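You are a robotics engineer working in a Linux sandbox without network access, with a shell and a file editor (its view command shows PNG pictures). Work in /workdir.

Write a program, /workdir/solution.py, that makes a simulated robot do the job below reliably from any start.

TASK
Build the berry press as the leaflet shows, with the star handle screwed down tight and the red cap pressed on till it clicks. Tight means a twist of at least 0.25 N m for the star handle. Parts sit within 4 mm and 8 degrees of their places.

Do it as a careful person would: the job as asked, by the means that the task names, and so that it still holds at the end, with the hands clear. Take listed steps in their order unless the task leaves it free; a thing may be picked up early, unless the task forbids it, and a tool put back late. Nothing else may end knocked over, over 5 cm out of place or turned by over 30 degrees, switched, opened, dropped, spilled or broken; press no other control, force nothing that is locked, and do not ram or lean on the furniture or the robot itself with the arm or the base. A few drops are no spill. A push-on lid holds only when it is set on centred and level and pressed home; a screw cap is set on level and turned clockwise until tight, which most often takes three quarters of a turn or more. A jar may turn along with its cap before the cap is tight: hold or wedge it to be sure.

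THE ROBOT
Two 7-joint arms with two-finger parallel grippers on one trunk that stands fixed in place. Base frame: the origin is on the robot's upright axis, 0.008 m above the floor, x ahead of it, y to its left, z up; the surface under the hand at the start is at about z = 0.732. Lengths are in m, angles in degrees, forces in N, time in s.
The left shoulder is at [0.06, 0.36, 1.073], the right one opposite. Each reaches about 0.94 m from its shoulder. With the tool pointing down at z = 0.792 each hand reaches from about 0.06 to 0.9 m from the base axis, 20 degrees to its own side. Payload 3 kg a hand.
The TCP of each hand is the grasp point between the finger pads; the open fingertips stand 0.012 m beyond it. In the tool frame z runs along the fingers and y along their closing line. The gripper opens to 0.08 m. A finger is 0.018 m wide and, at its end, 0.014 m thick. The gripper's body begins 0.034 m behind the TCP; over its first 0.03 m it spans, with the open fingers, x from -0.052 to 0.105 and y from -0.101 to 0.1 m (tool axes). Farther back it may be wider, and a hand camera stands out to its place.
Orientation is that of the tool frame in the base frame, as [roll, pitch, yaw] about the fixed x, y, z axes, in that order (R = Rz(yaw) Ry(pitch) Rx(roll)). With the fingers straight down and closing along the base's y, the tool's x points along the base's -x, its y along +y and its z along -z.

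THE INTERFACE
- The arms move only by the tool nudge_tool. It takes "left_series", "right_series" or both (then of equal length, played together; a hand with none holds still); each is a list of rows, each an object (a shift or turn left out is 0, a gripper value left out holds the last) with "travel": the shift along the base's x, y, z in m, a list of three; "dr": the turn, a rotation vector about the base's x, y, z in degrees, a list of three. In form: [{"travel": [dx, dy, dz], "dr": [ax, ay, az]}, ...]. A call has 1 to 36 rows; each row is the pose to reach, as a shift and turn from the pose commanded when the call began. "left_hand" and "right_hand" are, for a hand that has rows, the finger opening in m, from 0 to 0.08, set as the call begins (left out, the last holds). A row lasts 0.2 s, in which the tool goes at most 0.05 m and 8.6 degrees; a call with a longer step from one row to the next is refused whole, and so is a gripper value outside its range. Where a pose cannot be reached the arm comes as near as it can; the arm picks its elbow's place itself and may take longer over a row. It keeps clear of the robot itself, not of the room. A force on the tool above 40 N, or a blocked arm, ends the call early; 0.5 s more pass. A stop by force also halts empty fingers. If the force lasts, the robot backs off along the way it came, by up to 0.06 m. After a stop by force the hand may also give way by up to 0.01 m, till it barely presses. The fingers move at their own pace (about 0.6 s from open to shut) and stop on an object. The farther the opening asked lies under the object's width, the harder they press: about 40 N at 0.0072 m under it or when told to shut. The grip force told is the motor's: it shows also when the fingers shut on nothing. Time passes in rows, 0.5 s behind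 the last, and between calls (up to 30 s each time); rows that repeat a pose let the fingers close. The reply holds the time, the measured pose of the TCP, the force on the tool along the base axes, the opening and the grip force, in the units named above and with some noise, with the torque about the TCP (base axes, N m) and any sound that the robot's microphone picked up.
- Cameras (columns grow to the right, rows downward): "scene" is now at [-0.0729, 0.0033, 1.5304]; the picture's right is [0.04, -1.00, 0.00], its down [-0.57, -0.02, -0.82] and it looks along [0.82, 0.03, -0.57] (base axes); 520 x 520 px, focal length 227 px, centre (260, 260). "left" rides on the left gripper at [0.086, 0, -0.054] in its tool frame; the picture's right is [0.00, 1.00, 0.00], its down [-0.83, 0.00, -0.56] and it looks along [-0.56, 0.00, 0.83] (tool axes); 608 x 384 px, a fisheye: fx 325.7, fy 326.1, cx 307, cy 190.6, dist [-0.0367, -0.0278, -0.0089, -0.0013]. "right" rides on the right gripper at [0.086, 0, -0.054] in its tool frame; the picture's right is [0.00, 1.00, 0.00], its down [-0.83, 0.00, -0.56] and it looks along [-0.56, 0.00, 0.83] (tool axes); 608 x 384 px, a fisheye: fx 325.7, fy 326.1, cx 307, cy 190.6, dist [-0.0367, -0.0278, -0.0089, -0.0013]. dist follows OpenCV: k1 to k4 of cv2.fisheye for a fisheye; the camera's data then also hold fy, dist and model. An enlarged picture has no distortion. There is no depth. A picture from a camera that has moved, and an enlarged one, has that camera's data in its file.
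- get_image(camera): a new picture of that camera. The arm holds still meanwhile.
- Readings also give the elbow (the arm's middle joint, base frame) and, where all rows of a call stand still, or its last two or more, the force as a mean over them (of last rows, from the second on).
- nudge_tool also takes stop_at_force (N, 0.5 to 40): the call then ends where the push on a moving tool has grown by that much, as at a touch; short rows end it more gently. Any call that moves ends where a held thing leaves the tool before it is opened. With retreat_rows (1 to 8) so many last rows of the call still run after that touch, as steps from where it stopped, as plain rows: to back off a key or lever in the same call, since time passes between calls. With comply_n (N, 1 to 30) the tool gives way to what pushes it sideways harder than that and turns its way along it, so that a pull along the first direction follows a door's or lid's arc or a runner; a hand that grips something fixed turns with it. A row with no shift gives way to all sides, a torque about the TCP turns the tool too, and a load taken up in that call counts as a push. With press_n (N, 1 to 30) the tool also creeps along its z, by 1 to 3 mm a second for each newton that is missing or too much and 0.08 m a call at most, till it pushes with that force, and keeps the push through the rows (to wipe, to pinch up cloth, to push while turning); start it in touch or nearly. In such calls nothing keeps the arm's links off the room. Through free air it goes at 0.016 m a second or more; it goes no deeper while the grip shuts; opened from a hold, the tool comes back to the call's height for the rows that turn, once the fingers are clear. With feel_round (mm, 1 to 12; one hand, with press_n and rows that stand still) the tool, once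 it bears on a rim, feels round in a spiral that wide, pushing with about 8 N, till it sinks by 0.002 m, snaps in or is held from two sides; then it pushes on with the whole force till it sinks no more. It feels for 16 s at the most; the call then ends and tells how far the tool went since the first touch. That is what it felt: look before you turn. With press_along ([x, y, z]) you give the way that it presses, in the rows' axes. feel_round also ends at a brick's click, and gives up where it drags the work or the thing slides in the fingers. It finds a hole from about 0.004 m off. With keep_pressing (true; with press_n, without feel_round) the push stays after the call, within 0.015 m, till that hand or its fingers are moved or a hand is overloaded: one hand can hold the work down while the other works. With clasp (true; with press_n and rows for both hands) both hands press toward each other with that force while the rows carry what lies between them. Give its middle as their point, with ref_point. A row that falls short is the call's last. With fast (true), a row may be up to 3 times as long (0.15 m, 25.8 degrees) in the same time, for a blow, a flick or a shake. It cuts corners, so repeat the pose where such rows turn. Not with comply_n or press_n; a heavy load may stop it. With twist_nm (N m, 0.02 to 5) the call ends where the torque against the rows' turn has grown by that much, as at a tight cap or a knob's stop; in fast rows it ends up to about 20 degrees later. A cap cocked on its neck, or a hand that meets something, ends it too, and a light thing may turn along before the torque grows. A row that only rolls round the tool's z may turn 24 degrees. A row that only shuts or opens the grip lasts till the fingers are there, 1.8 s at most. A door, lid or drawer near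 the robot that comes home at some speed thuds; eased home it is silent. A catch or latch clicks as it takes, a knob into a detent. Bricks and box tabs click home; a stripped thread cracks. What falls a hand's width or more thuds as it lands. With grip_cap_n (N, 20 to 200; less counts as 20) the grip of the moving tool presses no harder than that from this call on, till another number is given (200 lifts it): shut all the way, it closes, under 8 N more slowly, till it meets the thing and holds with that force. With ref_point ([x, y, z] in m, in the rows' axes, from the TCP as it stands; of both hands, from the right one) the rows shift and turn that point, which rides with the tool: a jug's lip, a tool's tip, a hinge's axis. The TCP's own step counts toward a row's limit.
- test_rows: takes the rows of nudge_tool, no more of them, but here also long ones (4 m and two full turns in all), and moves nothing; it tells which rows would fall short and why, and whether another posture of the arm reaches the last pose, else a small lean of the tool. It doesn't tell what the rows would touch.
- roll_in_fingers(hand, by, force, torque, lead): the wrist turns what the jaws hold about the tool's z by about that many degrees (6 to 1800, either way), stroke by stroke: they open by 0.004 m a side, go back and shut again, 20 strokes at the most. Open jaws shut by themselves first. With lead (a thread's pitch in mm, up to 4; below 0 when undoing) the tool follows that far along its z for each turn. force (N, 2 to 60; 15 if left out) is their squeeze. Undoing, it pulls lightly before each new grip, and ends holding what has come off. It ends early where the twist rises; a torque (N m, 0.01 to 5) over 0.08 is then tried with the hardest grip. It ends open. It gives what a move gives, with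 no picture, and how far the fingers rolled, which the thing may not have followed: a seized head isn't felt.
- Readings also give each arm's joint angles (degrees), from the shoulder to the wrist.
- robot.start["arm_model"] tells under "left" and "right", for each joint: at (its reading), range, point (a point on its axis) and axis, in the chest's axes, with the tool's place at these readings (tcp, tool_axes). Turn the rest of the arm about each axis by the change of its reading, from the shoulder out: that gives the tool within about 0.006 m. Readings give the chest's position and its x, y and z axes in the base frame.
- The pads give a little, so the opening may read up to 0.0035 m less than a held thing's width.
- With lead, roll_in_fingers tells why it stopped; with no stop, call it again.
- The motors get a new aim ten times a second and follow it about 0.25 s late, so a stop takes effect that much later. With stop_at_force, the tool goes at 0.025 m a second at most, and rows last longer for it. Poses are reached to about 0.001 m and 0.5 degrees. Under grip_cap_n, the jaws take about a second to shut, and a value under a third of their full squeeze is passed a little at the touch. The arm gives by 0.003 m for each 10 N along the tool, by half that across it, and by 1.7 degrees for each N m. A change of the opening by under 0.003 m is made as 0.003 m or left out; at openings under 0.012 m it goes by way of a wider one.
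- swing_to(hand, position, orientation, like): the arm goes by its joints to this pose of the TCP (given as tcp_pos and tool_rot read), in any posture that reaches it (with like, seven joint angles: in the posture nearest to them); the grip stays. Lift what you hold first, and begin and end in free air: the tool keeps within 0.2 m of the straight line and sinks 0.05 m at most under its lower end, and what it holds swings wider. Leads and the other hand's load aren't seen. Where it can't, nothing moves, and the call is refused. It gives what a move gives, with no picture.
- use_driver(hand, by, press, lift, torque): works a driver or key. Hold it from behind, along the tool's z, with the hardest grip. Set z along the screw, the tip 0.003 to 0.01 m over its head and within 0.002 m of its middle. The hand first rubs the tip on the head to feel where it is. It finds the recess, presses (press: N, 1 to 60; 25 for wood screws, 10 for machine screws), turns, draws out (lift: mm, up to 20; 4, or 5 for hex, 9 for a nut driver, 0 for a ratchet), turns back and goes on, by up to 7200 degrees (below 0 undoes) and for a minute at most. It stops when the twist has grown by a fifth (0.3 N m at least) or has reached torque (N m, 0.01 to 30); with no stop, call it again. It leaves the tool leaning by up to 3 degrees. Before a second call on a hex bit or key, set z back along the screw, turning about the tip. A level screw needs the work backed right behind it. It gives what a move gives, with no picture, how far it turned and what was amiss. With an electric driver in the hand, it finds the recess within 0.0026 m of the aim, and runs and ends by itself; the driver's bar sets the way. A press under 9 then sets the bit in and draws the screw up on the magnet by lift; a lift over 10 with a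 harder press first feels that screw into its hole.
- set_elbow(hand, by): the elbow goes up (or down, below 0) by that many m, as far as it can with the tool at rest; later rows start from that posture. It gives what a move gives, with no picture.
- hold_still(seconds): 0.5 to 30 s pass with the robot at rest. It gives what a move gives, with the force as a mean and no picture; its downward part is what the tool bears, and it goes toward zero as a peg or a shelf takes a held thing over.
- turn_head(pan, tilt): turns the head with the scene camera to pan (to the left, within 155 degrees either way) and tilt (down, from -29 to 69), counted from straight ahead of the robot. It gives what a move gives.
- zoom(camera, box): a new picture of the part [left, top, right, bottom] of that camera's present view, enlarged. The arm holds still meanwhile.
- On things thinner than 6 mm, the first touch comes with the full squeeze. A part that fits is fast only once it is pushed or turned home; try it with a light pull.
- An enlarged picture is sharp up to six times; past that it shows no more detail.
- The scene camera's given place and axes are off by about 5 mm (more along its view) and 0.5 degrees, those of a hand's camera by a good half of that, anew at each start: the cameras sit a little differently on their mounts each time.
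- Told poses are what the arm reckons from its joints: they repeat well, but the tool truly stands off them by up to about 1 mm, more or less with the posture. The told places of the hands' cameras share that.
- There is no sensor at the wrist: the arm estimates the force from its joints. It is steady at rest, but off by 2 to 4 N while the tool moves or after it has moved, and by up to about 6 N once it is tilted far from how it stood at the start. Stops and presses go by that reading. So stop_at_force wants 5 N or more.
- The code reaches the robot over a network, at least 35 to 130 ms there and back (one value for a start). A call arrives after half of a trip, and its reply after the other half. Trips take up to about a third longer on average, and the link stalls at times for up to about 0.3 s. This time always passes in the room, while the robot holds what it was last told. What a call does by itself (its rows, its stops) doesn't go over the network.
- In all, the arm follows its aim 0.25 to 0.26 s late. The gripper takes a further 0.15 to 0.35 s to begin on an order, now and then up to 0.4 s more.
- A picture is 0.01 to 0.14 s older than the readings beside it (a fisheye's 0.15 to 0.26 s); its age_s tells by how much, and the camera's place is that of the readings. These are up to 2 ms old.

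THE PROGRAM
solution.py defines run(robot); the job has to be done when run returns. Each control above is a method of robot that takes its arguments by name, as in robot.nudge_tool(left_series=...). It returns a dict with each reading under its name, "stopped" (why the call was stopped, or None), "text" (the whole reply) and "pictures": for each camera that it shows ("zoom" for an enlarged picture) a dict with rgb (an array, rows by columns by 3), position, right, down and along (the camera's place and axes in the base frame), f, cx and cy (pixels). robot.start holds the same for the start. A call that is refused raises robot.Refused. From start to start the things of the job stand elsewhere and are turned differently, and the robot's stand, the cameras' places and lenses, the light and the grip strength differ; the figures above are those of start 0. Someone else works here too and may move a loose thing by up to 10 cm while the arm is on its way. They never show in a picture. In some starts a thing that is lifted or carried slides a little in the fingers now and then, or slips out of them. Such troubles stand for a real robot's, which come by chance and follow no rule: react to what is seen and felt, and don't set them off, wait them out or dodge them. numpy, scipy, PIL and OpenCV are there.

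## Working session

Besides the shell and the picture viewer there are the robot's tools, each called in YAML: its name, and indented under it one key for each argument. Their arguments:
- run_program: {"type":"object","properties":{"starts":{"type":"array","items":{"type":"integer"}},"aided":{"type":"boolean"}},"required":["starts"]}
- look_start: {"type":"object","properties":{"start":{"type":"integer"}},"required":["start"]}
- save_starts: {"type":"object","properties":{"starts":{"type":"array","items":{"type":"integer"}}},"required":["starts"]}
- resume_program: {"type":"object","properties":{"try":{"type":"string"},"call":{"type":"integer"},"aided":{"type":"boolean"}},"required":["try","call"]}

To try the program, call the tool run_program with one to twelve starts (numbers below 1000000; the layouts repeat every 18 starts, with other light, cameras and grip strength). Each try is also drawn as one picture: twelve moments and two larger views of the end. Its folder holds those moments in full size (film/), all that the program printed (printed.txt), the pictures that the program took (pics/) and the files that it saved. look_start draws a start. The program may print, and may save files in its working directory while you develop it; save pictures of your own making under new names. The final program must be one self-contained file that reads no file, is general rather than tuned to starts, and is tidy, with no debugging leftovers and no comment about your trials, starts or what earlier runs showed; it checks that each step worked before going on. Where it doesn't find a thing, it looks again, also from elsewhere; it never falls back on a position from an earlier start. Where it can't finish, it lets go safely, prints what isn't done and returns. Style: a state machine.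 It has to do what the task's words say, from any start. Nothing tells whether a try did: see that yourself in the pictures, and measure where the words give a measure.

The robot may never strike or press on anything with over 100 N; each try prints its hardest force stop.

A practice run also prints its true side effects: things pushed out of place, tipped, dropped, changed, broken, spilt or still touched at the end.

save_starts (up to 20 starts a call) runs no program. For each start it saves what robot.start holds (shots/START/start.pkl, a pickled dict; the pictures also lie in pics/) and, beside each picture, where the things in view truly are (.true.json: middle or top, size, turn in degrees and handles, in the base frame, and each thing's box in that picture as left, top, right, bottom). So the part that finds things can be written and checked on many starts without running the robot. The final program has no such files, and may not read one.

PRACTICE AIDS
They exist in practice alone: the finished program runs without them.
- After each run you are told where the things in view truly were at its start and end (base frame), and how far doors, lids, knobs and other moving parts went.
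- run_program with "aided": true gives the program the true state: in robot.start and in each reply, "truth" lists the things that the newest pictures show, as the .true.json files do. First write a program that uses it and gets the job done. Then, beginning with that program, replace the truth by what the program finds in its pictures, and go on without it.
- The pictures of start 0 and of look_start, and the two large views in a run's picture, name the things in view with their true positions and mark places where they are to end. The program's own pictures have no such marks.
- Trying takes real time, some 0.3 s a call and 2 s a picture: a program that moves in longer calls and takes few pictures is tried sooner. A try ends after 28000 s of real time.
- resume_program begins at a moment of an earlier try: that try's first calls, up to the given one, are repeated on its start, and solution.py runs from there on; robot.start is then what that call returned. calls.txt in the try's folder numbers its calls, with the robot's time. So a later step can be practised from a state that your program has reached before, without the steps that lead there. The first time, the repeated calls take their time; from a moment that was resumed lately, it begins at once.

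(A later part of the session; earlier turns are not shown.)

```bash
cd /workdir && sed -n '420,500p' src/h_build.py; cat src/f_arm.py src/e_kin.py
```

```text
                stages = [(askew, 8), (askew, -2), (level, -2), (centred, -2), (raised(seat, -MM), -2)]
            self.work_both_hands(hoop, [*stages, (stages[-1][0], 8)])
            hoop.pose = seat
            self.check_seat(hoop)
        raise Trouble("the hoop does not settle on its posts")

    def screw(self):
        part, pan = self.part, self.scene.pan
        width = HANDLE.holds[0].width
        upright = shift(*pan.place[:2], part.place[2] + 5 * MM) @ turn("z", bearing(part.pose[:3, 0]))
        tool = self.stand_over([[upright @ turned @ leaning(0, 0) for turned in turns(6)]], width + PICK_ROOM, part)
        self.take(part, tool, width)
        for _ in range(6):
            reply = self.link.call("roll_in_fingers", hand=self.arm.side, by=720, force=30, torque=TIGHT, lead=1.25)
            if reply["stopped"]:
                break
            self.arm.move(shift(*pan.place[:2], self.arm.pose[2, 3]) @ leaning(bearing(self.arm.pose[:3, 0]), 0))
        self.arm.move(raised(self.arm.pose, HOVER), WIDE_OPEN, step=0.01)
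        above = self.check_seat(part, self.scene.misfit(part)[1])[1]
        if "torque asked for" not in (reply["stopped"] or "") or above > 3.5 * MM:
            raise Trouble("the star handle is not down tight")
        part.fastened = True
        return self.next_part

    def press(self):
        part, pan = self.part, self.scene.pan
        top = pan.pose @ part.seat @ shift(z=CAP.shape.high[2] + CAP.proud + FINGERTIP)
        tool = self.stand_over([[top @ turned @ leaning(0, 0) for turned in turns(12)]], 0, part, pan)
        self.arm.lower(raised(tool, 2 * MM))
        free = self.arm.reading("contact_force")[2]
        for _ in range(14):
            part.fastened = any("snap" in sound or "click" in sound for sound in self.link.sounds)
            if part.fastened or self.arm.reading("contact_force")[2] - free > 32:
                break
            self.arm.move(raised(self.arm.pose, -1.5 * MM))
        self.arm.move(raised(self.arm.pose, HOVER))
        if self.check_seat(part)[1] > 3 * MM or not part.fastened:
            raise Trouble("the red cap has not clicked home")
        return self.next_part

    # States: ends and mishaps

    def finish(self):
        """See that the hoop has kept its place, and take the hands away."""
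        self.fallback = self.finish
        self.check_seat(self.scene.first(HOOP))
        if self.hoop_is_amiss():
            self.fallback = self.settle
            raise Trouble("the hoop has shifted")
        self.use(None)
        print("The press is built.")

    def recover(self):
        """Get the hand clear, and take the work up again."""
        arm = self.arm
        if arm.load and arm.opening > 1.5 * MM:
            return self.carry if self.setbacks % 3 else self.park
        if arm.load:
            self.part.lose(arm.pose @ arm.load.pose)
            arm.load = None
        arm.back_off()
        return self.fallback

    def give_up(self):
        """Put down what is held, take the hands away and tell what is left."""
        for step in [self.park] * bool(self.arm.load) + [self.arm.back_off, lambda: self.use(None)]:
            try:
                step()
            except Trouble as trouble:
                print(trouble)
        left = [part.kind.name for part in self.scene.parts
                if not part.mounted or part.kind.proud and not part.fastened]
        print("Not done:", ", ".join(left) or "the hoop is off its place")


def run(robot):
    Build(robot).run()
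# ------------------------------------------------------------------- the arms

FOREARM_RADIUS = 0.055
WIDE_OPEN = 0.08
HALF_OPEN = 0.04
FINGERTIP = 0.012
CAMERA_MOUNT = shift(0.086, 0, -0.054) @ turn("y", -34.2) @ turn("z", 90)


class Trouble(Exception):
    """A step did not work out."""


class Obstacles:
    """What an arm has to keep clear of."""

    def __init__(self, bench, things):
        self.bench, self.things = bench, things
        self.points = np.vstack([thing.skin for thing in things] + [bench.place])

    def gap(self, body, graze=0.0):
        """The least gap to a thing that moves; it may come nearer to the bench by `graze`."""
        return min(body.gap(self.points).min(), self.bench.gap(body.skin).min() + graze)

    def forearm_gap(self, balls):
        return min(cdist(balls, self.points).min(), self.bench.gap(balls, 0.15).min()) - FOREARM_RADIUS


class Link:
    """The robot and its latest readings."""

    def __init__(self, robot):
        self.robot, self.readings, self.sounds = robot, dict(robot.start), []

    def call(self, control, **arguments):
        try:
            reply = getattr(self.robot, control)(**arguments)
        except self.robot.Refused as refusal:
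            raise Trouble(f"{control} was refused: {refusal}") from refusal
        self.readings.update(reply)
        self.sounds += [row for row in reply["text"].splitlines() if row.startswith("heard")]
        return reply


@dataclass
class Stance:
    """A pose of a tool that is in reach and has room."""
    cost: float = np.inf
    tool: np.ndarray = None
    joints: np.ndarray = None
    lift: float = 0.0       # by how much it had to be raised for that

    def __bool__(self):
        return self.tool is not None


class Arm:
    def __init__(self, link, side):
        self.link, self.side = link, side
        chest = shift(*link.readings["chest position"])
        chest[:3, :3] = np.array(link.readings["chest axes"]).T
        self.linkage = Linkage(link.readings["arm_model"][side], chest)
        self.home = shift(0.42, 0.5 if side == "left" else -0.5, 1.07) @ leaning(180, 0)
        self.mount = Thing(None, np.eye(4))
        self.load = None  # what it holds, with its pose in the tool frame

    def reading(self, name):
        return np.array(self.link.readings[f"{self.side}_{name}"], float)

    @property
    def pose(self):
        return shift(*self.reading("tcp_pos")) @ turn("xyz", self.reading("tool_rot"))

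    @property
    def joints(self):
        return np.radians(self.reading("joint angles"))

    @property
    def opening(self):
        return float(self.reading("width"))

    @property
    def hand(self):
        return Thing(hand_shape(round(self.opening / MM)), self.pose)

    def view(self):
        return View(self.link.call("get_image", camera=self.side)["pictures"][self.side], self.mount, self.hand)

    def gap(self, obstacles, tool, joints, opening, load=None, graze=0.0):
        """The room that the arm, and its load, would have in a pose."""
        gap = obstacles.gap(Thing(hand_shape(round(opening / MM)), tool), graze)
        if gap > 0 and load:
            gap = min(gap, obstacles.gap(Thing(load.shape, tool @ load.pose)))
        if gap > 0:
            gap = min(gap, obstacles.forearm_gap(self.linkage.forearm(joints)) - 6 * MM)
        return gap

    def stance(self, tools, opening, obstacles, lifts, hover, limit=np.inf):
        """The easiest of some poses to come down to from `hover` above, raised as little as need be."""
        best = Stance(limit)
        tools = [tool for tool in tools if tool[2, 2] < -0.25]
        if not tools:
            return Stance()
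        postures, strains = self.linkage.solve(tools + [raised(tool, hover) for tool in tools])
        costs = (strains + 0.04 * norm(postures - self.joints, axis=1)).reshape(2, -1).max(0)
        for index in np.argsort(costs):
            if costs[index] >= best.cost:
                break
            for lift in lifts[::-1]:
                tool = raised(tools[index], lift)
                if self.gap(obstacles, tool, postures[index], opening, graze=MM) < 1.5 * MM:
                    break
                room = self.gap(obstacles, tool, postures[index], opening, graze=0.02)
                cost = costs[index] + 60 * (lift - lifts[0]) + 0.5 * np.exp(-room / 0.008)
                if cost < best.cost:
                    best = Stance(cost, tool, postures[index], lift)
        return best or Stance()

    def rows(self, poses):
        rows, spin, start = [], np.zeros(3), self.pose
        for pose in poses:
            travel, short = change(start, pose)
            spin = min(short, short - 2 * np.pi * unit(short), key=lambda way: norm(way - spin))
            rows.append({"travel": travel.tolist(), "dr": np.degrees(spin).tolist()})
        return {f"{self.side}_series": rows}

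    def reaches(self, poses):
        some = poses[::-(len(poses) // 36 + 1)][::-1]
        return "every row is in reach" in self.link.call("test_rows", **self.rows(some))["text"]

    def is_at(self, pose, slack=0.005):
        travel, spin = change(self.pose, pose)
        return norm(travel) + 0.05 * norm(spin) < slack

    def follow(self, poses, opening=None, **options):
        """Go through the poses, till something stops the arm. Gives the last reply."""
        if opening is not None:
            options[f"{self.side}_hand"] = float(np.clip(opening, 0, WIDE_OPEN))
        for first in range(0, len(poses), 30):
            stretch = poses[first:first + 30]
            reply = self.link.call("nudge_tool", **self.rows(stretch), **options)
            if reply["stopped"] or not self.is_at(stretch[-1]):
                break
        return reply

    def move(self, goal, opening=None, step=0.03, **options):
        """Go straight to a pose and settle there."""
        return self.follow(through([self.pose, goal], step) + [goal] * 2, opening, **options)

    def lower(self, goal, force=9):
        """Go gently to a pose. Tells how far from it a touch has stopped the tool."""
        stopped = self.move(goal, step=0.003, stop_at_force=force)["stopped"]
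        return norm(change(self.pose, goal)[0]) if stopped or not self.is_at(goal) else 0.0

    def grip(self, opening):
        self.follow([self.pose] * 5, opening)

    def back_off(self):
        self.grip(self.opening + 0.007)
        self.move(raised(self.pose, np.clip(self.home[2, 3] - self.pose[2, 3], 0, 0.05)))

    def raise_elbow(self):
        """Long moves let the elbow sink; all plans count on it being up."""
        _, (points,), _ = self.linkage.forward(self.linkage.solve([self.pose], self.joints)[0])
        sag = float(points[3, 2] - self.reading("elbow")[2])
        if sag > 0.03:
            self.link.call("set_elbow", hand=self.side, by=sag)

    def ways(self, goal, joints, obstacles, opening):
        """Paths up, across and down to a pose that keep clear of everything, the lowest first."""
        start = self.pose
        for height in max(start[2, 3], goal[2, 3]) + np.arange(0, 0.3, 0.025):
            first, last = raised(start, height - start[2, 3]), raised(goal, height - goal[2, 3])
            (before,), _ = self.linkage.solve([first], self.joints)
            (after,), _ = self.linkage.solve([last], joints)
            postures = spaced(before, after, 0.1)
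            tools = self.linkage.forward(postures)[0]
            straight = np.linspace(first[:3, 3], last[:3, 3], len(tools))
            for across in [placed(*pair) for pair in zip(tools, straight)], list(tools):
                if all(self.gap(obstacles, *state, opening, self.load) > 0.015 for state in zip(across, postures)):
                    yield through([start, first]) + through([first, *across[1:-1], last]) + through([last, goal])

    def travel(self, goal, joints, obstacles, opening=None):
        """Go to a pose, in a posture like the given one, over whatever is in between."""
        self.raise_elbow()
        widest = max(self.opening, opening or 0)
        for way in islice(self.ways(goal, joints, obstacles, widest), 6):
            if self.reaches(way):
                stopped = self.follow(way + [goal] * 2, opening)["stopped"]
                break
        else:
            stopped = self.swing(goal, joints, obstacles) or self.move(goal, opening)["stopped"]
        if stopped or not self.is_at(goal):
            raise Trouble(f"the {self.side} hand did not arrive: {stopped or 'it fell short'}")

    def swing(self, goal, joints, obstacles):
        """Change the posture, high above the work, and end above a pose."""
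        height = obstacles.bench.place[2] + 0.36
        self.move(raised(self.pose, max(0, height - self.pose[2, 3])))
        above = raised(goal, max(0, height - goal[2, 3]))
        return self.link.call(
            "swing_to", hand=self.side, position=above[:3, 3].tolist(), like=np.degrees(joints).tolist(),
            orientation=Rotation.from_matrix(above[:3, :3]).as_euler("xyz", degrees=True).tolist())["stopped"]

    def go_home(self, obstacles):
        if not self.is_at(self.home):
            self.travel(self.home, self.linkage.solve([self.home])[0][0], obstacles)

    def go_look(self, target, distance, like, obstacles, asides=(0,)):
        """Bring the camera to where it sees a point, turned much like a given pose.

        The point is seen at one of the angles `asides` to the right of the picture's middle.
        """
        tools, costs = [], []
        turned = [like] + [leaning(*angles) for angles in product(range(0, 360, 30), (0, 20, 40, 60))]
        for tool, side, farther in product(turned, asides, (0, 0.04, 0.09)):
            camera = tool @ CAMERA_MOUNT @ turn("y", side)
            eye = target - (distance + farther) * camera[:3, 2]
            tools.append(nudged(tool, eye - camera[:3, 3]))
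            hidden = any(thing.hides(target[None], eye)[0] for thing in obstacles.things)
            costs.append(2 * norm(change(like, tool)[1]) + 10 * farther + 5 * hidden)
        postures, strains = self.linkage.solve(np.array(tools))
        for index in np.argsort(costs + strains)[:np.isfinite(strains).sum()]:
            if self.gap(obstacles, tools[index], postures[index], WIDE_OPEN, self.load) > 0.02:
                return self.travel(tools[index], postures[index], obstacles, None if self.load else WIDE_OPEN)
        raise Trouble(f"the {self.side} hand finds no place to look from")


# ---------------------------------------------------------------- kinematics

class Linkage:
    """One arm's joints, for many postures at once. Angles are in radians here.

    The ranges are narrowed to postures with the elbow well bent and the wrist not flipped.
    """

    SEEDS = np.radians([[0, 30, 0, 90, 0, 60, 0], [0, 40, 0, 130, 0, -25, 0]])

    def __init__(self, model, chest):
        self.rest = np.radians(model["at"])
        self.low, self.high = np.radians(model["range"]).T
        self.low[3:6] = np.radians([44, -125, -30])
        self.high[4] = np.radians(125)
        self.points = carry(chest, model["point"])
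        self.axes = unit(np.array(model["axis"]) @ chest[:3, :3].T)
        self.tool = shift(*model["tcp"])
        self.tool[:3, :3] = Rotation.from_matrix(np.array(model["tool_axes"]).T).as_matrix()
        self.tool = chest @ self.tool
        self.shoulder = self.points[0]

    def forward(self, joints):
        """The tool's poses, and a point on each joint's axis with that axis."""
        frame = np.tile(np.eye(4), (len(joints), 1, 1))
        points, axes = [], []
        for point, axis, turned in zip(self.points, self.axes, (joints - self.rest).T):
            points.append(frame[:, :3, :3] @ point + frame[:, :3, 3])
            axes.append(frame[:, :3, :3] @ axis)
            step = np.tile(np.eye(4), (len(joints), 1, 1))
            step[:, :3, :3] = Rotation.from_rotvec(turned[:, None] * axis).as_matrix()
            step[:, :3, 3] = point - step[:, :3, :3] @ point
            frame = frame @ step
        return frame @ self.tool, np.stack(points, 1), np.stack(axes, 1)

    def solve(self, poses, near=None):
        """Postures for the poses, and their strain (infinite where out of reach)."""
        seeds = self.SEEDS if near is None else near[None]
        joints = np.tile(seeds, (len(poses), 1))
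        poses = np.repeat(poses, len(seeds), 0)
        if near is None:
            joints[:, 0] = np.radians(bearing((poses[:, :3, 3] - self.shoulder).T)) * self.axes[0, 2]
        middle, half = (self.high + self.low) / 2, (self.high - self.low) / 2
        for count in range(32):
            tool, points, axes = self.forward(joints)
            miss = np.hstack([(poses - tool)[:, :3, 3], 0.3 * (poses - tool)[:, :3, 2]])
            slope = np.concatenate([np.cross(axes, tool[:, None, :3, 3] - points),
                                    0.3 * np.cross(axes, tool[:, None, :3, 2])], 2)
            ease = -0.2 * ((joints - middle) / half) ** 5 - joints * [0, 0, 0.3, 0, 0, 0, 0]
            ease *= (count < 24) * np.array([1, 1, 1, 1, 1, 1, 0])
            wanted = miss - np.einsum("nji,nj->ni", slope, ease)
            square = slope.transpose(0, 2, 1) @ slope + np.eye(6) * (1e-2 if count < 8 else 1e-4)
            step = ease + (slope @ np.linalg.solve(square, wanted[..., None]))[..., 0]
            step /= np.maximum(1, abs(step).max(1, keepdims=True) / 0.4)
            joints = np.clip(joints + step, self.low, self.high)
        tool, _, axes = self.forward(joints)
        have, want = tool[:, :3, 0], poses[:, :3, 0]
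        joints[:, 6] += np.arctan2((np.cross(have, want) * axes[:, 6]).sum(1), (have * want).sum(1))
        joints[:, 6] -= 2 * np.pi * np.round((joints[:, 6] - (middle if near is None else near)[6]) / (2 * np.pi))
        room = np.degrees(np.minimum(joints - self.low, self.high - joints))
        strain = 2 * np.exp(-room / 14).sum(1) + 0.3 * joints[:, 2] ** 2 + 0.2 * joints[:, 4] ** 2
        strain[(norm(miss, axis=1) > MM) | (room[:, 6] < 6)] = np.inf
        better = np.arange(0, len(poses), len(seeds)) + strain.reshape(-1, len(seeds)).argmin(1)
        return joints[better], strain[better]

    def forearm(self, joints):
        """The centres of balls of FOREARM_RADIUS that cover the forearm in one posture."""
        _, (points,), (axes,) = self.forward(joints[None])
        back, inward = unit(points[3] - points[5]), axes[5] * self.axes[0, 2]
        return points[5] + lattice((0, 0.07, 0.14, 0.21), (0, 0.065)) @ np.stack([back, inward])
```

```bash
cd /workdir && cat src/g_scene.py src/d_vision.py dev/debug.py
```

```text
# ------------------------------------------------------------------ the scene

class Scene:
    """Where the board, the pan and the parts are. A part that is lost or held has no pose."""

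    TILE = 88   # an enlarged picture of so many pixels is still sharp

    def __init__(self, link):
        self.link, self.mount = link, Thing(None, np.eye(4))
        self.bench, self.rack = Thing(Shape(BOARD, TABLE, BEHIND_BOARD)), Thing(RACK)
        self.pan = Part(PAN.shape, kind=PAN)
        self.parts = [Part(kind.shape, kind=kind) for kind in [STAVE] * 8 + [HOOP, PLATE, SPACER, WASHER, HANDLE, CAP]]

    def first(self, kind):
        return next(part for part in self.parts if part.kind is kind)

    def things(self, *apart):
        return [thing for thing in (self.rack, self.pan, *self.parts) if thing.pose is not None and thing not in apart]

    def obstacles(self, *apart):
        return Obstacles(self.bench, self.things(*apart))

    def glance(self):
        return View(self.link.call("get_image", camera="scene")["pictures"]["scene"], self.mount)

    def overview(self):
        """The head camera's view of all that the arms can reach, put together from enlarged pictures."""
        whole = self.glance()
        corners = whole.project(np.vstack([lattice((0.36, 1.02), (-0.66, 0.66), [0.73]), [0.9, 0, 0.95]]))
        count = np.minimum(np.ceil(np.ptp(corners, axis=0) / self.TILE), whole.corner // self.TILE).astype(int)
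        first = (corners.min(0) + corners.max(0) - count * self.TILE) / 2
        left, top = np.clip(first, 0, whole.corner - count * self.TILE).astype(int).tolist()
        tiles = [[self.link.call("zoom", camera="scene", box=[x, y, x + self.TILE, y + self.TILE])["pictures"]["zoom"]
                  for x in range(left, left + count[0] * self.TILE, self.TILE)]
                 for y in range(top, top + count[1] * self.TILE, self.TILE)]
        rgb = np.vstack([np.hstack([tile["rgb"] for tile in row]) for row in tiles])
        return View({**tiles[0][0], "rgb": rgb}, self.mount)

    def find_pan(self, view):
        known = self.pan.pose is not None
        middle = self.pan.place if known else np.array([0.7, 0, 0.745])
        spots = middle + lattice(spaced(-0.26, 0.26, 0.005), spaced(-0.32, 0.32, 0.005), [0])
        found = Thing(PAN.shape, next(likely_poses([view], PAN.shape, PAN.rests, spots, 1)))
        if fit(Doubt(found, (5, 5, 1 if known else 8), (0.01, 0.01, 8)), [view], []) < PAN.clarity:
            raise Trouble("the pan is not to be seen")
        self.move_pan(found.pose)
        self.orient_pan([view])

    def orient_pan(self, views):
        """The slots look alike; the spout and the posts tell which way round the pan stands."""
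        def shown(pose):
            return sum(agreement(Thing(SPOUT_AND_POSTS, pose), [view], []) for view in views)
        self.pan.pose = max((self.pan.pose @ turned for turned in turns(8)), key=shown)

    def move_pan(self, pose):
        for part in self.parts:
            if part.mounted:
                part.pose = pose @ inv(self.pan.pose) @ part.pose
        self.pan.pose = pose

    def track_pan(self, views, hidden_by=()):
        """Correct the pan's pose a little. Tells whether it is still there."""
        found = Thing(PAN.shape, self.pan.pose)
        others = [*self.things(self.pan), *hidden_by]
        there = fit(Doubt(found, (2, 2, 0.5), (0.01, 0.01, 1)), views, others) > PAN.clarity
        if there:
            self.move_pan(found.pose)
        return there

    def find_board(self, view):
        spots = self.pan.place + lattice(*[spaced(-0.18, 0.18, 0.006)] * 2, [0])
        lies = rests(0, headings=range(-24, 25, 2))
        boards = [Thing(BOARD_WITH_STAVES, pose) for pose in likely_poses([view], BOARD_WITH_STAVES, lies, spots, 2)]
        shares = [fit(Doubt(board, (4, 4, 0.2), (0.01, 0.01, 1)), [view], [self.pan]) for board in boards]
        if max(shares) < 0.5:
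            raise Trouble("the board with the staves is not to be seen")
        self.bench.pose = self.rack.pose = boards[np.argmax(shares)].pose
        for stave, holder in zip(self.parts, HOLDERS):
            stave.pose = self.rack.pose @ holder

    def find_leaflet(self, views):
        """The leaflet stands behind the board. Unless it is found, the arms keep out of all that room."""
        spots = carry(self.bench.pose, lattice(spaced(0.21, 0.36, 0.004), spaced(-0.4, 0, 0.004), [-9 * MM]))
        lies = rests(0, headings=bearing(self.bench.pose[:3, 0]) + np.arange(-12, 13))
        leaflet = Thing(LEAFLET, next(likely_poses(views, LEAFLET, lies, spots, 1)))
        if fit(Doubt(leaflet, (4, 4, 0.2), (0.01, 0.01, 1)), views, []) > 0.55:
            room = Block(1.035 * LEAFLET_CORNERS, inv(self.bench.pose) @ leaflet.pose @ shift(-0.01))
            self.bench.shape = Shape(BOARD, TABLE, room)

    def stands(self, kind):
        """Free places where a kind of part can stand: the rack's holders, or the table before the board."""
        poses = HOLDERS if kind is STAVE else [shift(-0.21, y, -9 * MM) @ kind.rests[0] for y in (0, -0.14, 0.14)]
        obstacles = self.obstacles(self.rack)
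        stands = [Thing(kind.shape, self.bench.pose @ pose) for pose in poses]
        return [stand.pose for stand in stands if obstacles.gap(stand, graze=0.03) > 0.01]

    def spots(self, views):
        """Points of the board and the table that the views show."""
        spots = lattice(spaced(-0.36, 0.3, 0.004), spaced(-0.53, 0.53, 0.004), [0.0])
        spots = spots[self.bench.shape.gap(spots + [-0.01, 0, MM]) > 0]
        spots[:, 2] -= TABLE.gap(spots) * (BOARD.gap(spots) > MM)
        spots = carry(self.bench.pose, spots)
        return spots[np.all([view.shows(spots) & (view.scale(spots) > 700) for view in views], 0)]

    def search(self, part, views, lies, spots, known):
        """Look for a part on some spots, but not where known things show. Tells whether it is there."""
        rough = [view.without(known) for view in views]
        poses = [part.last_seen, *(likely_poses(rough, part.shape, lies, spots, 4 * len(views)) if len(spots) else ())]
        trials = [Thing(part.shape, pose) for pose in poses if pose is not None]
        most, obstacles = part.kind.clarity + 0.1 / len(views), self.obstacles(self.rack)
        for trial in trials:
            share = fit(Doubt(trial, (4, 4, 2 * len(views)), 3 if part.kind is HOOP else 12), views, self.things(part))
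            if share > most and obstacles.gap(trial, graze=0.01) > -3.5 * MM:
                most, part.pose = share, trial.pose
        return part.pose is not None

    def search_all_over(self, part, views, lies):
        return self.search(part, views, lies, self.spots(views), self.things())

    def search_nearby(self, part, views):
        """Look for a part that has fallen, any way up and also on top of the rack or the pan."""
        spots = self.spots(views)
        spots = spots[norm((spots - part.last_seen[:3, 3])[:, :2], axis=1) < 0.085][::2]
        on_pan = spots[norm(spots - self.pan.place, axis=1) < 0.09]
        spots = np.vstack([spots, spots + 0.011 * UP, on_pan + 0.027 * UP])
        return self.search(part, views, any_rests(part.kind), spots, self.things(self.rack, self.pan))

    def take_stock(self, view, held=None):
        """See which loose parts are still where they were, and look for the others upright."""
        loose = [part for part in self.parts if not part.mounted and part is not held]
        for part in loose:
            if part.pose is not None:
                trial, others = Thing(part.shape, part.pose), self.things(part)
                if len(view.edges(trial, others)) > 40 and fit(Doubt(trial, 2, 1), [view], others) < 0.5:
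                    part.lose(part.pose)
        for part in sorted(loose, key=lambda part: -part.shape.size):
            upright = [pose for pose in part.kind.rests if pose[2, 2] > 0.9]
            if part.pose is None and upright:
                self.search_all_over(part, [view], upright)

    def free_seats(self, kind):
        """The seats still open for a kind of part, those far from the rack first."""
        taken = [part.seat for part in self.parts if part.mounted]
        seats = [seat for seat in kind.seats if not any(seat is other for other in taken)]
        return sorted(seats, key=lambda seat: (inv(self.rack.pose) @ self.pan.pose @ seat)[1, 3])

    def misfit(self, part):
        """How far a part is beside and above its seat, and by how much it leans."""
        off = inv(self.pan.pose @ part.seat) @ part.pose
        lean = min(angle((off @ turned)[:3, 2], UP) for turned in part.kind.turns)
        return norm(off[:2, 3]), off[2, 3], lean


# -------------------------------------------------------------------- seeing

DIRECTIONS = 12


def crosswise(slants):
    return np.stack([-np.sin(slants), np.cos(slants)], 1)


def votes(slants):
    """Weights for edges that give each direction the same say; they add up to 1, or less for very few."""
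    normals = crosswise(slants)
    return (normals @ inv(normals.T @ normals + np.eye(2)) * normals).sum(1) / 2


class View:
    """The edges in one picture, and the camera that took it.

    The mount's pose is how far the camera truly stands off its told place.
    """

    def __init__(self, picture, mount, hand=None):
        self.mount, self.hand, self.rgb = mount, hand, picture["rgb"]
        self.told = shift(*picture["position"])
        axes = np.array([picture[axis] for axis in ("right", "down", "along")])
        self.told[:3, :3] = Rotation.from_matrix(axes.T).as_matrix()
        self.focal = np.array([picture["f"], picture.get("fy", picture["f"])])
        self.centre = np.array([picture["cx"], picture["cy"]]) - 0.5
        self.bend = picture.get("dist")
        self.corner = np.array(self.rgb.shape[1::-1]) - 1
        self.index(*self.find_edges())

    def find_edges(self):
        """The pixels on sharp edges (shadows have soft ones), and each edge's slant."""
        image = cv2.GaussianBlur(self.rgb.astype(np.float32), (0, 0), 0.9)
        gain = 25 / np.sqrt(cv2.blur(image, (15, 15)) + 15)
        across, down = ((cv2.Sobel(image, -1, *order) * gain).astype(np.int16) for order in ((1, 0), (0, 1)))
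        steepness = np.hypot(across, down).max(2)
        least = max(2.5 * np.median(steepness), 18)
        sharp = steepness > 1.8 * cv2.erode(steepness, np.ones((5, 5)))
        rows, columns = np.nonzero(sharp * cv2.Canny(across, down, least, 1.7 * least, L2gradient=True))
        slopes = across[rows, columns] + 1j * down[rows, columns]
        return np.stack([columns, rows], 1), np.angle(-(slopes ** 2).sum(1)) / 2

    def index(self, spots, slants):
        """Keep edges for lookup: in a tree, and as a map of distances for each direction."""
        self.spots, self.slants, self.tree = spots, slants, KDTree(self.features(spots, slants))
        self.distances = np.ones((DIRECTIONS, *self.rgb.shape[:2]), np.uint8)
        for number, layer in enumerate(self.distances):
            columns, rows = spots[np.cos(2 * (slants - np.pi * number / DIRECTIONS)) > 0.83].T
            layer[rows, columns] = 0
            layer[:] = cv2.convertScaleAbs(np.minimum(cv2.distanceTransform(layer, cv2.DIST_L2, 3), 99), alpha=4)
            layer[[0, -1]] = layer[:, [0, -1]] = 255

    def without(self, things):
        """This view, less the edges that the hand and known things account for."""
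        known = np.zeros(self.rgb.shape[:2], np.uint8)
        for thing in filter(None, [*things, self.hand]):
            for solid in thing.shape.solids:
                points = carry(thing.pose, solid.skin(4 * MM))
                pixels = self.project(points[self.shows(points)]).round().astype(np.int32)
                if len(pixels):
                    cv2.fillConvexPoly(known, cv2.convexHull(pixels), 1)
        kept = cv2.dilate(known, np.ones((5, 5)))[self.spots[:, 1], self.spots[:, 0]] == 0
        rest = copy(self)
        rest.index(self.spots[kept], self.slants[kept])
        return rest

    @staticmethod
    def features(pixels, slants):
        return np.column_stack([pixels, 3 * np.cos(2 * slants), 3 * np.sin(2 * slants)])

    @property
    def pose(self):
        return self.told @ self.mount.pose

    @property
    def eye(self):
        return self.pose[:3, 3]

    def scale(self, point):
        """Pixels to the metre at a point."""
        return self.focal[0] / norm(point - self.eye, axis=-1)

    def project(self, points):
        points = within(self.pose, points)
        if self.bend is None:
            return points[..., :2] / points[..., 2:] * self.focal + self.centre
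        out = np.hypot(points[..., :1], points[..., 1:2]) + 1e-12
        off = np.minimum(np.arctan2(out, points[..., 2:]), 1.2)
        return points[..., :2] * (off / out * np.polyval([*self.bend[::-1], 1], off * off)) * self.focal + self.centre

    def shows(self, points):
        pixels = self.project(points)
        return ((pixels > 3) & (pixels < self.corner - 3)).all(1) & (angle(points - self.eye, self.pose[:3, 2]) < 57)

    def edges(self, thing, others):
        """The edges of a thing that the picture should show, in the thing's frame."""
        edges = thing.shape.outline(within(thing.pose, self.eye), thing.shape.step)
        points = carry(thing.pose, edges[:, :3])
        shown = self.shows(points)
        for other in [*others, self.hand]:
            if other not in (thing, None):
                shown[shown] = ~other.hides(points[shown], self.eye)
        return edges[shown]

    def draw(self, edges, poses):
        """Where the edges come to lie in the picture for each pose, and their slants."""
        turned = poses[:, :3, :3].transpose(0, 2, 1)
        points = edges[:, :3] @ turned + poses[:, None, :3, 3]
        pixels = self.project(points)
        along = self.project(points + 0.1 * MM * edges[:, 3:] @ turned) - pixels
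        return pixels, np.arctan2(along[..., 1], along[..., 0])

    def likeness(self, edges, poses, slack):
        """For each pose, the share of the edges that lie on the picture's, give or take the slack."""
        if not len(edges):
            return np.zeros(len(poses))
        pixels, slants = self.draw(edges[::len(edges) // 120 + 1], poses)
        columns, rows = np.clip(pixels + 0.5, 0, self.corner).astype(int).T
        layers = np.rint(slants.T * (DIRECTIONS / np.pi)).astype(int) % DIRECTIONS
        worth = np.exp(-(np.arange(256) / 4 / (1 + slack * self.scale(poses[0, :3, 3]))) ** 2)
        return votes(slants[0]) @ worth[self.distances[layers, rows, columns]]

    def matches(self, edges, pose, slack):
        """Which edges the picture shows, their slants, and the ways in pixels to where it shows them."""
        (pixels,), (slants,) = self.draw(edges, pose[None])
        far, nearest = self.tree.query(self.features(pixels, slants))
        return far < 1.2 + slack * self.scale(carry(pose, edges[:, :3])), slants, self.spots[nearest] - pixels

    def misses(self, edges, pose, slack):
        """The edges' points that have a match, their miss in pixels, and how a shift would change it."""
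        found, slants, ways = self.matches(edges, pose, slack)
        points, normals = carry(pose, edges[found, None, :3]), crosswise(slants[found])
        moved = (self.project(points + 1e-5 * np.eye(3)) - self.project(points)) / 1e-5
        return points[:, 0], (ways[found] * normals).sum(1), (moved @ normals[..., None])[..., 0]


class Doubt:
    """How far a thing may be off its pose: in mm along and degrees about the axes of a frame."""

    def __init__(self, thing, travel, spin, frame=None):
        self.thing, self.start, self.off = thing, thing.pose, np.zeros(6)
        self.frame = shift(*thing.place) if frame is None else frame
        self.spread = np.r_[np.multiply(travel, [MM] * 3), np.radians(spin) * np.ones(3)]

    def poses(self, offs):
        steps = offs * self.spread
        motions = np.tile(np.eye(4), (len(steps), 1, 1))
        motions[:, :3, :3], motions[:, :3, 3] = Rotation.from_rotvec(steps[:, 3:]).as_matrix(), steps[:, :3]
        return self.frame @ motions @ inv(self.frame) @ self.start

    def settle(self, off):
        self.off, self.thing.pose = off, self.poses(off[None])[0]

    def slopes(self, frame, points, pulls):
        pulls = pulls @ frame[:3, :3]
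        return np.hstack([pulls, np.cross(within(frame, points), pulls)]) * self.spread


def scatter(doubt, views, others):
    """Try many poses within the doubt, ever closer round the best ones."""
    chance, thing = np.random.default_rng(0), doubt.thing
    reach = doubt.spread[:3].max() + doubt.spread[3:].max() * thing.shape.size / 4
    best, width = np.zeros((30, 6)), 1.0
    while width == 1 or width * reach > 0.8 * MM:
        offs = np.vstack([best, np.repeat(best, 20, 0) + width * chance.normal(size=(600, 6))])
        poses = doubt.poses(offs)
        scores = np.mean([view.likeness(view.edges(thing, others), poses, width * reach / 4) for view in views], 0)
        best = offs[np.argsort(0.002 * (offs ** 2).sum(1) - scores)[:30]]
        doubt.settle(best[0])
        width *= 0.6


def refine(doubts, views, others):
    """Least squares on the edges, for things and camera mounts alike."""
    mounts = [view.mount for view in views]
    pairs = [(view, doubt.thing) for view in views for doubt in doubts if doubt.thing not in mounts]
    for count, slack in enumerate(MM * np.array([2, 1.5, 1, 1, 0.7, 0.7, 0.5, 0.5])):
        if count % 4 == 0:
            outlines = [view.edges(thing, others) for view, thing in pairs]
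        slopes, wanted = [np.eye(6 * len(doubts))], [-doubt.off for doubt in doubts]
        for (view, thing), edges in zip(pairs, outlines):
            points, misses, pulls = view.misses(edges, thing.pose, slack)
            weights = 4 / np.sqrt(len(edges) + 20) / np.hypot(1, 2 * misses / (1 + slack * view.scale(points)))
            pulls = pulls * weights[:, None]
            slopes.append(np.hstack([doubt.slopes(doubt.frame, points, pulls) if doubt.thing is thing
                                     else doubt.slopes(view.pose, points, -pulls) * (doubt.thing is view.mount)
                                     for doubt in doubts]))
            wanted.append(misses * weights)
        steps = np.linalg.lstsq(np.vstack(slopes), np.concatenate(wanted))[0]
        for doubt, step in zip(doubts, steps.reshape(-1, 6)):
            doubt.settle(doubt.off + step)


def agreement(thing, views, others):
    """The share of a thing's edges that the pictures bear out; the worst picture counts.

    A crease between two faces may not show in flat light, so only a missing contour counts against it.
    """
    shares = []
    for view in views:
        edges = view.edges(thing, others)
        behind = edges[:, :3] + MM * unit(edges[:, :3] - within(thing.pose, view.eye))
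        found, slants, _ = view.matches(edges, thing.pose, 0.5 * MM)
        due = found | (thing.shape.gap(behind) > -0.15 * MM)
        shares.append(votes(slants[due]) @ found[due])
    return min(shares)


def fit(doubt, views, others):
    """Move a thing to where the pictures show it, and tell how well they do."""
    scatter(doubt, views, others)
    refine([doubt], views, others)
    return agreement(doubt.thing, views, others)


def calibrate(thing, views, others):
    """Find an upright thing and the cameras' mounts together, from views all round it."""
    mounts = list(dict.fromkeys(view.mount for view in views))
    slopes, wanted = [0.1 * np.eye(3 * len(mounts), 3 * len(mounts) + 3)], [np.zeros(3 * len(mounts))]
    for view in views:
        fit(Doubt(thing, 7, (0.01, 0.01, 2)), [view], others)
        slopes.append(np.hstack([-view.pose[:3, :3] * (mount is view.mount) for mount in mounts] + [np.eye(3)]))
        wanted.append(thing.place)
    *offsets, place = np.linalg.lstsq(np.vstack(slopes), np.concatenate(wanted))[0].reshape(-1, 3)
    thing.pose = placed(thing.pose, place)
    for mount, offset in zip(mounts, offsets):
        mount.pose = mount.pose @ shift(*offset)
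    refine([Doubt(thing, 5, (0.01, 0.01, 2))] + [Doubt(mount, 4, 0.4) for mount in mounts], views, others)
    return agreement(thing, views, others)


def likely_poses(views, shape, lies, spots, count):
    """The most promising poses for a shape that lies in one of some ways on one of the spots."""
    poses, scores = [], []
    cells = np.unique((spots - spots.min(0)) // 0.23, axis=0, return_inverse=True)[1]
    for lie, cell in product(lies, np.unique(cells)):
        batch, score = np.tile(lie, (np.sum(cells == cell), 1, 1)), 1
        batch[:, :3, 3] += spots[cells == cell]
        for view in views:
            edges = shape.outline(within(batch.mean(0), view.eye), 2.5 * shape.step)
            score = score * view.likeness(edges, batch, 2 * MM + shape.size / 100)
            kept = np.argsort(-score)[:len(batch) // 20 + 3]
            batch, score = batch[kept], score[kept]
        poses.append(batch)
        scores.append(score)
    poses, scores = np.vstack(poses), np.concatenate(scores)
    for _ in range(count):
        best = poses[scores.argmax()]
        yield best
        scores[(norm((poses - best)[:, :2, 3], axis=1) < 0.015) & (angle(poses[:, :3, 2], best[:3, 2]) < 25)] = -1




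# ---- development only
import pickle,time,traceback
np.set_printoptions(suppress=True,linewidth=200,precision=1)
_B=None;_log=[];_truth=[]
_NAMES={'pan':'pan','stave':'stave','hoop':'hoop','pressing plate':'plate','spacer':'block','washer':'washer','star handle':'handle','red cap':'cap'}
def _t(): return _B.link.readings['time_s']
_call=Link.call;_n=[0]
def _dcall(s,c,**a):
    r=_call(s,c,**a);_n[0]+=1
    ex=[x for x in r['text'].split('\n') if not x.startswith(('left_','right_','chest','head','time_s')) and 'joints allow' not in x and 'every row' not in x]
    if c in('zoom','get_image'):
        if r.get('truth'):
            if c=='get_image': _truth[:]=r['truth']
        S=_B.scene;h=a['camera']
        A={x.side:x for x in _B.arms}.get(h)
        p=dict(next(iter(r['pictures'].values())));del p['rgb']
        _log.append(dict(n=_n[0],state=_st[0],cam=h,pic=p,truth=r.get('truth'),tool=A and A.pose,opening=A and A.opening,load=A and A.load and A.load.pose,mount=(A or S).mount.pose,
            leaflet=np.unique(np.vstack(S.bench.shape.solids[2].lines),axis=0)*1000,pan=S.pan.pose,bench=S.bench.pose,parts=[p.pose for p in S.parts],part=_B.part and S.parts.index(_B.part)))
    elif ex or r['stopped'] or c in('swing_to','set_elbow'):
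        h=_B.arm.side
        print('   ',_t(),'#',_n[0],c,[x.split('; the commanded')[0][:150] for x in ex],r.get(h+'_tcp_pos'),r.get(h+'_contact_force'),r.get(h+'_width'))
    return r
Link.call=_dcall
_vinit=View.__init__;_fits=[]
def _dv(s,*a):
    _vinit(s,*a);s.n=_n[0]
View.__init__=_dv
_SH={id(k.shape):k.name for k in(PAN,STAVE,HOOP,PLATE,SPACER,WASHER,HANDLE,CAP)};_SH[id(RACK)]='rack';_SH[id(BOARD_WITH_STAVES)]='board'
_fit=fit
def fit(doubt,views,others):
    q=_fit(doubt,views,others);t=doubt.thing
    _fits.append(dict(n=_n[0],state=_st[0],name=_SH.get(id(t.shape)),views=[v.n for v in views],start=doubt.start,frame=doubt.frame,spread=doubt.spread,pose=t.pose,q=q,others=[(_SH.get(id(o.shape)),o.pose) for o in others if o is not t]))
    k=[k for k in(PAN,STAVE,HOOP,PLATE,SPACER,WASHER,HANDLE,CAP) if k.shape is t.shape]
    if k and views[0].hand is not None and _st[0]!='calibrate' and (_st[0]!='find' or q>.55):
        n=_NAMES[k[0].name];c=carry(t.pose,[0,-.012,.085]) if n=='pan' else t.place
        T=[x for x in _truth if x['name'].split()[-1]==n];d=change(doubt.start,t.pose);F=doubt.frame[:3,:3]
        s=f"      #{_n[0]} fit {n} v{len(views)} q{q:.2f} moved {d[0]@F*1000} {np.degrees(d[1]@F)} tilt {angle(t.pose[:3,2],UP):.0f}"
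        if T:
            x=min(T,key=lambda x:norm(c-x['centre']));s+=f"/{x['tilt']} err {(c-x['centre'])*1000}"
        print(s)
    return q
_st=['']
def _wrap(name):
    f=getattr(Build,name)
    def g(s):
        _st[0]=name
        print(_t(),'#',_n[0],name.upper(),s.part.kind.name if s.part else '',s.arm.side[0],np.degrees(s.arm.joints).round().astype(int),'w',s.arm.opening,'cpu',round(time.process_time()),
              f'cost {s.grasp.cost:.2f} lift {s.grasp.lift*1000:.0f} hold {s.part.kind.holds.index(s.hold) if s.hold in s.part.kind.holds else -1}' if name in('pick','insert') else '')
        return f(s)
    g.__name__=name;setattr(Build,name,g)
for _k in 'survey calibrate arrange find approach pick carry insert inspect screw press finish recover give_up park settle'.split():
    if hasattr(Build,_k): _wrap(_k)
_mis=Scene.misfit
def _dmis(s,p):
    r=_mis(s,p);print('      misfit',np.array(r)*[1000,1000,1]);return r
Scene.misfit=_dmis
def run(robot):
    global _B
    _B=Build(robot)
    try: _B.run()
    except Exception: print(traceback.format_exc())
    pickle.dump(_log,open('log.pkl','wb'));pickle.dump(_fits,open('fits.pkl','wb'))
    print(' '*2500)
```

```bash
cd /workdir && cat dev/d2.py; cat dev/dry.py; cat p.sh; cat ed.py
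```

```text
from dry import *
for s,K in (('12',WASHER),('47',CAP)):
    B,S=make(s);S.pan.pose=B.best_stand()
    for p,seat in zip(S.parts,STAVE.seats+[p.kind.seats[0] for p in S.parts[8:]]):
        if p.kind is K: break
        p.pose=S.pan.pose@seat
    print(s,p.place,within(S.bench.pose,p.place),[(q.kind.name,(within(S.bench.pose,q.place)*1000).round()) for q in S.parts[12:]])
    O=S.obstacles(p)
    for h in K.holds:
        for a in B.arms:
            T=[p.pose@t@h.tool for t in K.turns];J,c=a.linkage.solve(T)
            print(K.holds.index(h),a.side,[(i,round(float(c[i]),1),round(float(a.gap(O,raised(T[i],.003),J[i],h.width+PICK_ROOM,graze=MM))*1000)) for i in range(24) if c[i]<99 and T[i][2,2]<-.25])
import os
seen={}
for d in sorted(glob.glob('/workdir/shots/*'),key=lambda d:int(d.split('/')[-1])):
    s=int(d.split('/')[-1])
    try: B,S=make(s)
    except Exception as e: continue
    tr=json.load(open(f'{d}/pics/000_scene.true.json'))['things']
    for t in tr:
        n=t['name'].split()[-1];c=np.array(t['centre']);r=min(norm((c-a.linkage.shoulder)[:2]) for a in B.arms)
        if n in 'hoop plate block washer handle cap'.split() and (t['tilt']>4 or r>.8): print(s,s%18,n,t['tilt'],round(r,2),(within(S.bench.pose,c)*1000).round(),end='; ')
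import pickle,glob,json,sys,time
for f in sorted(glob.glob('/workdir/src/[a-h]_*.py')): exec(compile(open(f).read(),f,'exec'))
np.set_printoptions(suppress=True,linewidth=200,precision=2)
class R: pass
def make(s):
    r=R();r.start=pickle.load(open(f'/workdir/shots/{s}/start.pkl','rb'));B=Build(r);S=B.scene
    tr=json.load(open(f'/workdir/shots/{s}/pics/000_scene.true.json'))['things'];T={t['name'].split()[-1]:t for t in tr}
    z0=T['pan']['foot_top_z'][0];S.pan.pose=shift(*T['pan']['centre'][:2],z0)@turn('z',T['pan']['yaw'])@shift(0,.012)
    c=np.mean([t['centre'] for t in tr if 'stave' in t['name']],0)
    S.bench.pose=S.rack.pose=P=shift(c[0],c[1],z0)@turn('z',(T['stave']['yaw']%180)-90)@shift(0,-.223)
    for p,h in zip(S.parts,HOLDERS): p.pose=P@h
    for p,n in zip(S.parts[8:],'hoop plate block washer handle cap'.split()):
        if n not in T: continue
        t=T[n];q=within(P,t['centre']);k=np.argmin(abs(abs(q[:2])-[.128,.39]));o=P[:3,k]*np.sign(q[k])
        p.pose=nudged(shift(*t['centre'])@turn('z',t['yaw']),spin=np.cross(UP,o)*np.radians(t['tilt']))
    S.bench.shape=Shape(BOARD,TABLE,Block(LEAFLET_CORNERS*[1.03,1.04,1.03]+[260,-260,-9]))
    def use(a): B.arm=a
    B.use=use
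    return B,S
if __name__=='__main__':
  for s in sys.argv[1:]:
    B,S=make(s);t0=time.time();st=B.best_stand();d=change(S.pan.pose,st)
    o=f'{s:>3} {B.hardship([S.pan.pose,st])} {(d[0][:2]*1000).round()} {np.degrees(d[1][2]):.0f} {time.time()-t0:.0f}s |';S.pan.pose=st
    while B.next_part()==B.approach:
        p=B.part
        try:
            B.plan(p);put=B.put_stance(B.arm,p,B.hold)
            if not put: o+=' PARK';raise Trouble()
            p.seat=min(p.kind.seats,key=lambda s:norm((S.pan.pose@s-put.tool@inv(B.hold.tool))[:3,3]))
            o+=f' {B.arm.side[0]}{p.kind.holds.index(B.hold)}:{B.grasp.cost:.1f}/{put.cost-60*(put.lift-p.kind.proud-MM):.1f}/{put.lift*1000:.0f}'
        except Trouble as e: o+=' FAIL';p.seat=S.free_seats(p.kind)[0]
        p.pose=S.pan.pose@p.seat;p.mounted=True
        if p.kind in(HOOP,CAP):
            try: o+=' clasp '+str([round(float(x.cost),1) for x in B.clasp_stances(S.pan.pose@HOOP.seats[0],S.first(HOOP)).values()])
            except Trouble: o+=' NOCLASP'
    print(o,round(time.time()-t0),flush=True)
#!/bin/sh
# p.sh run [from] [lines]
sed 's/ *$//' runs/$1/printed.txt | tail -n +${2:-1} | head -${3:-400} | cut -c1-${4:-230}
import glob
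def sub(old,new,n=1):
    fs=[f for f in sorted(glob.glob('/workdir/src/*.py'))+['/workdir/dev/debug.py'] if old in open(f).read()]
    assert len(fs)==1,(fs,old[:80])
    s=open(fs[0]).read();assert n==0 or s.count(old)==n,(s.count(old),old[:80])
    open(fs[0],'w').write(s.replace(old,new))
def between(a,b,new):
    fs=[f for f in sorted(glob.glob('/workdir/src/*.py')) if a in open(f).read()];assert len(fs)==1,(fs,a)
    s=open(fs[0]).read();i=s.index(a);j=s.index(b,i+1) if b else len(s)
    open(fs[0],'w').write(s[:i]+new+s[j:])
```

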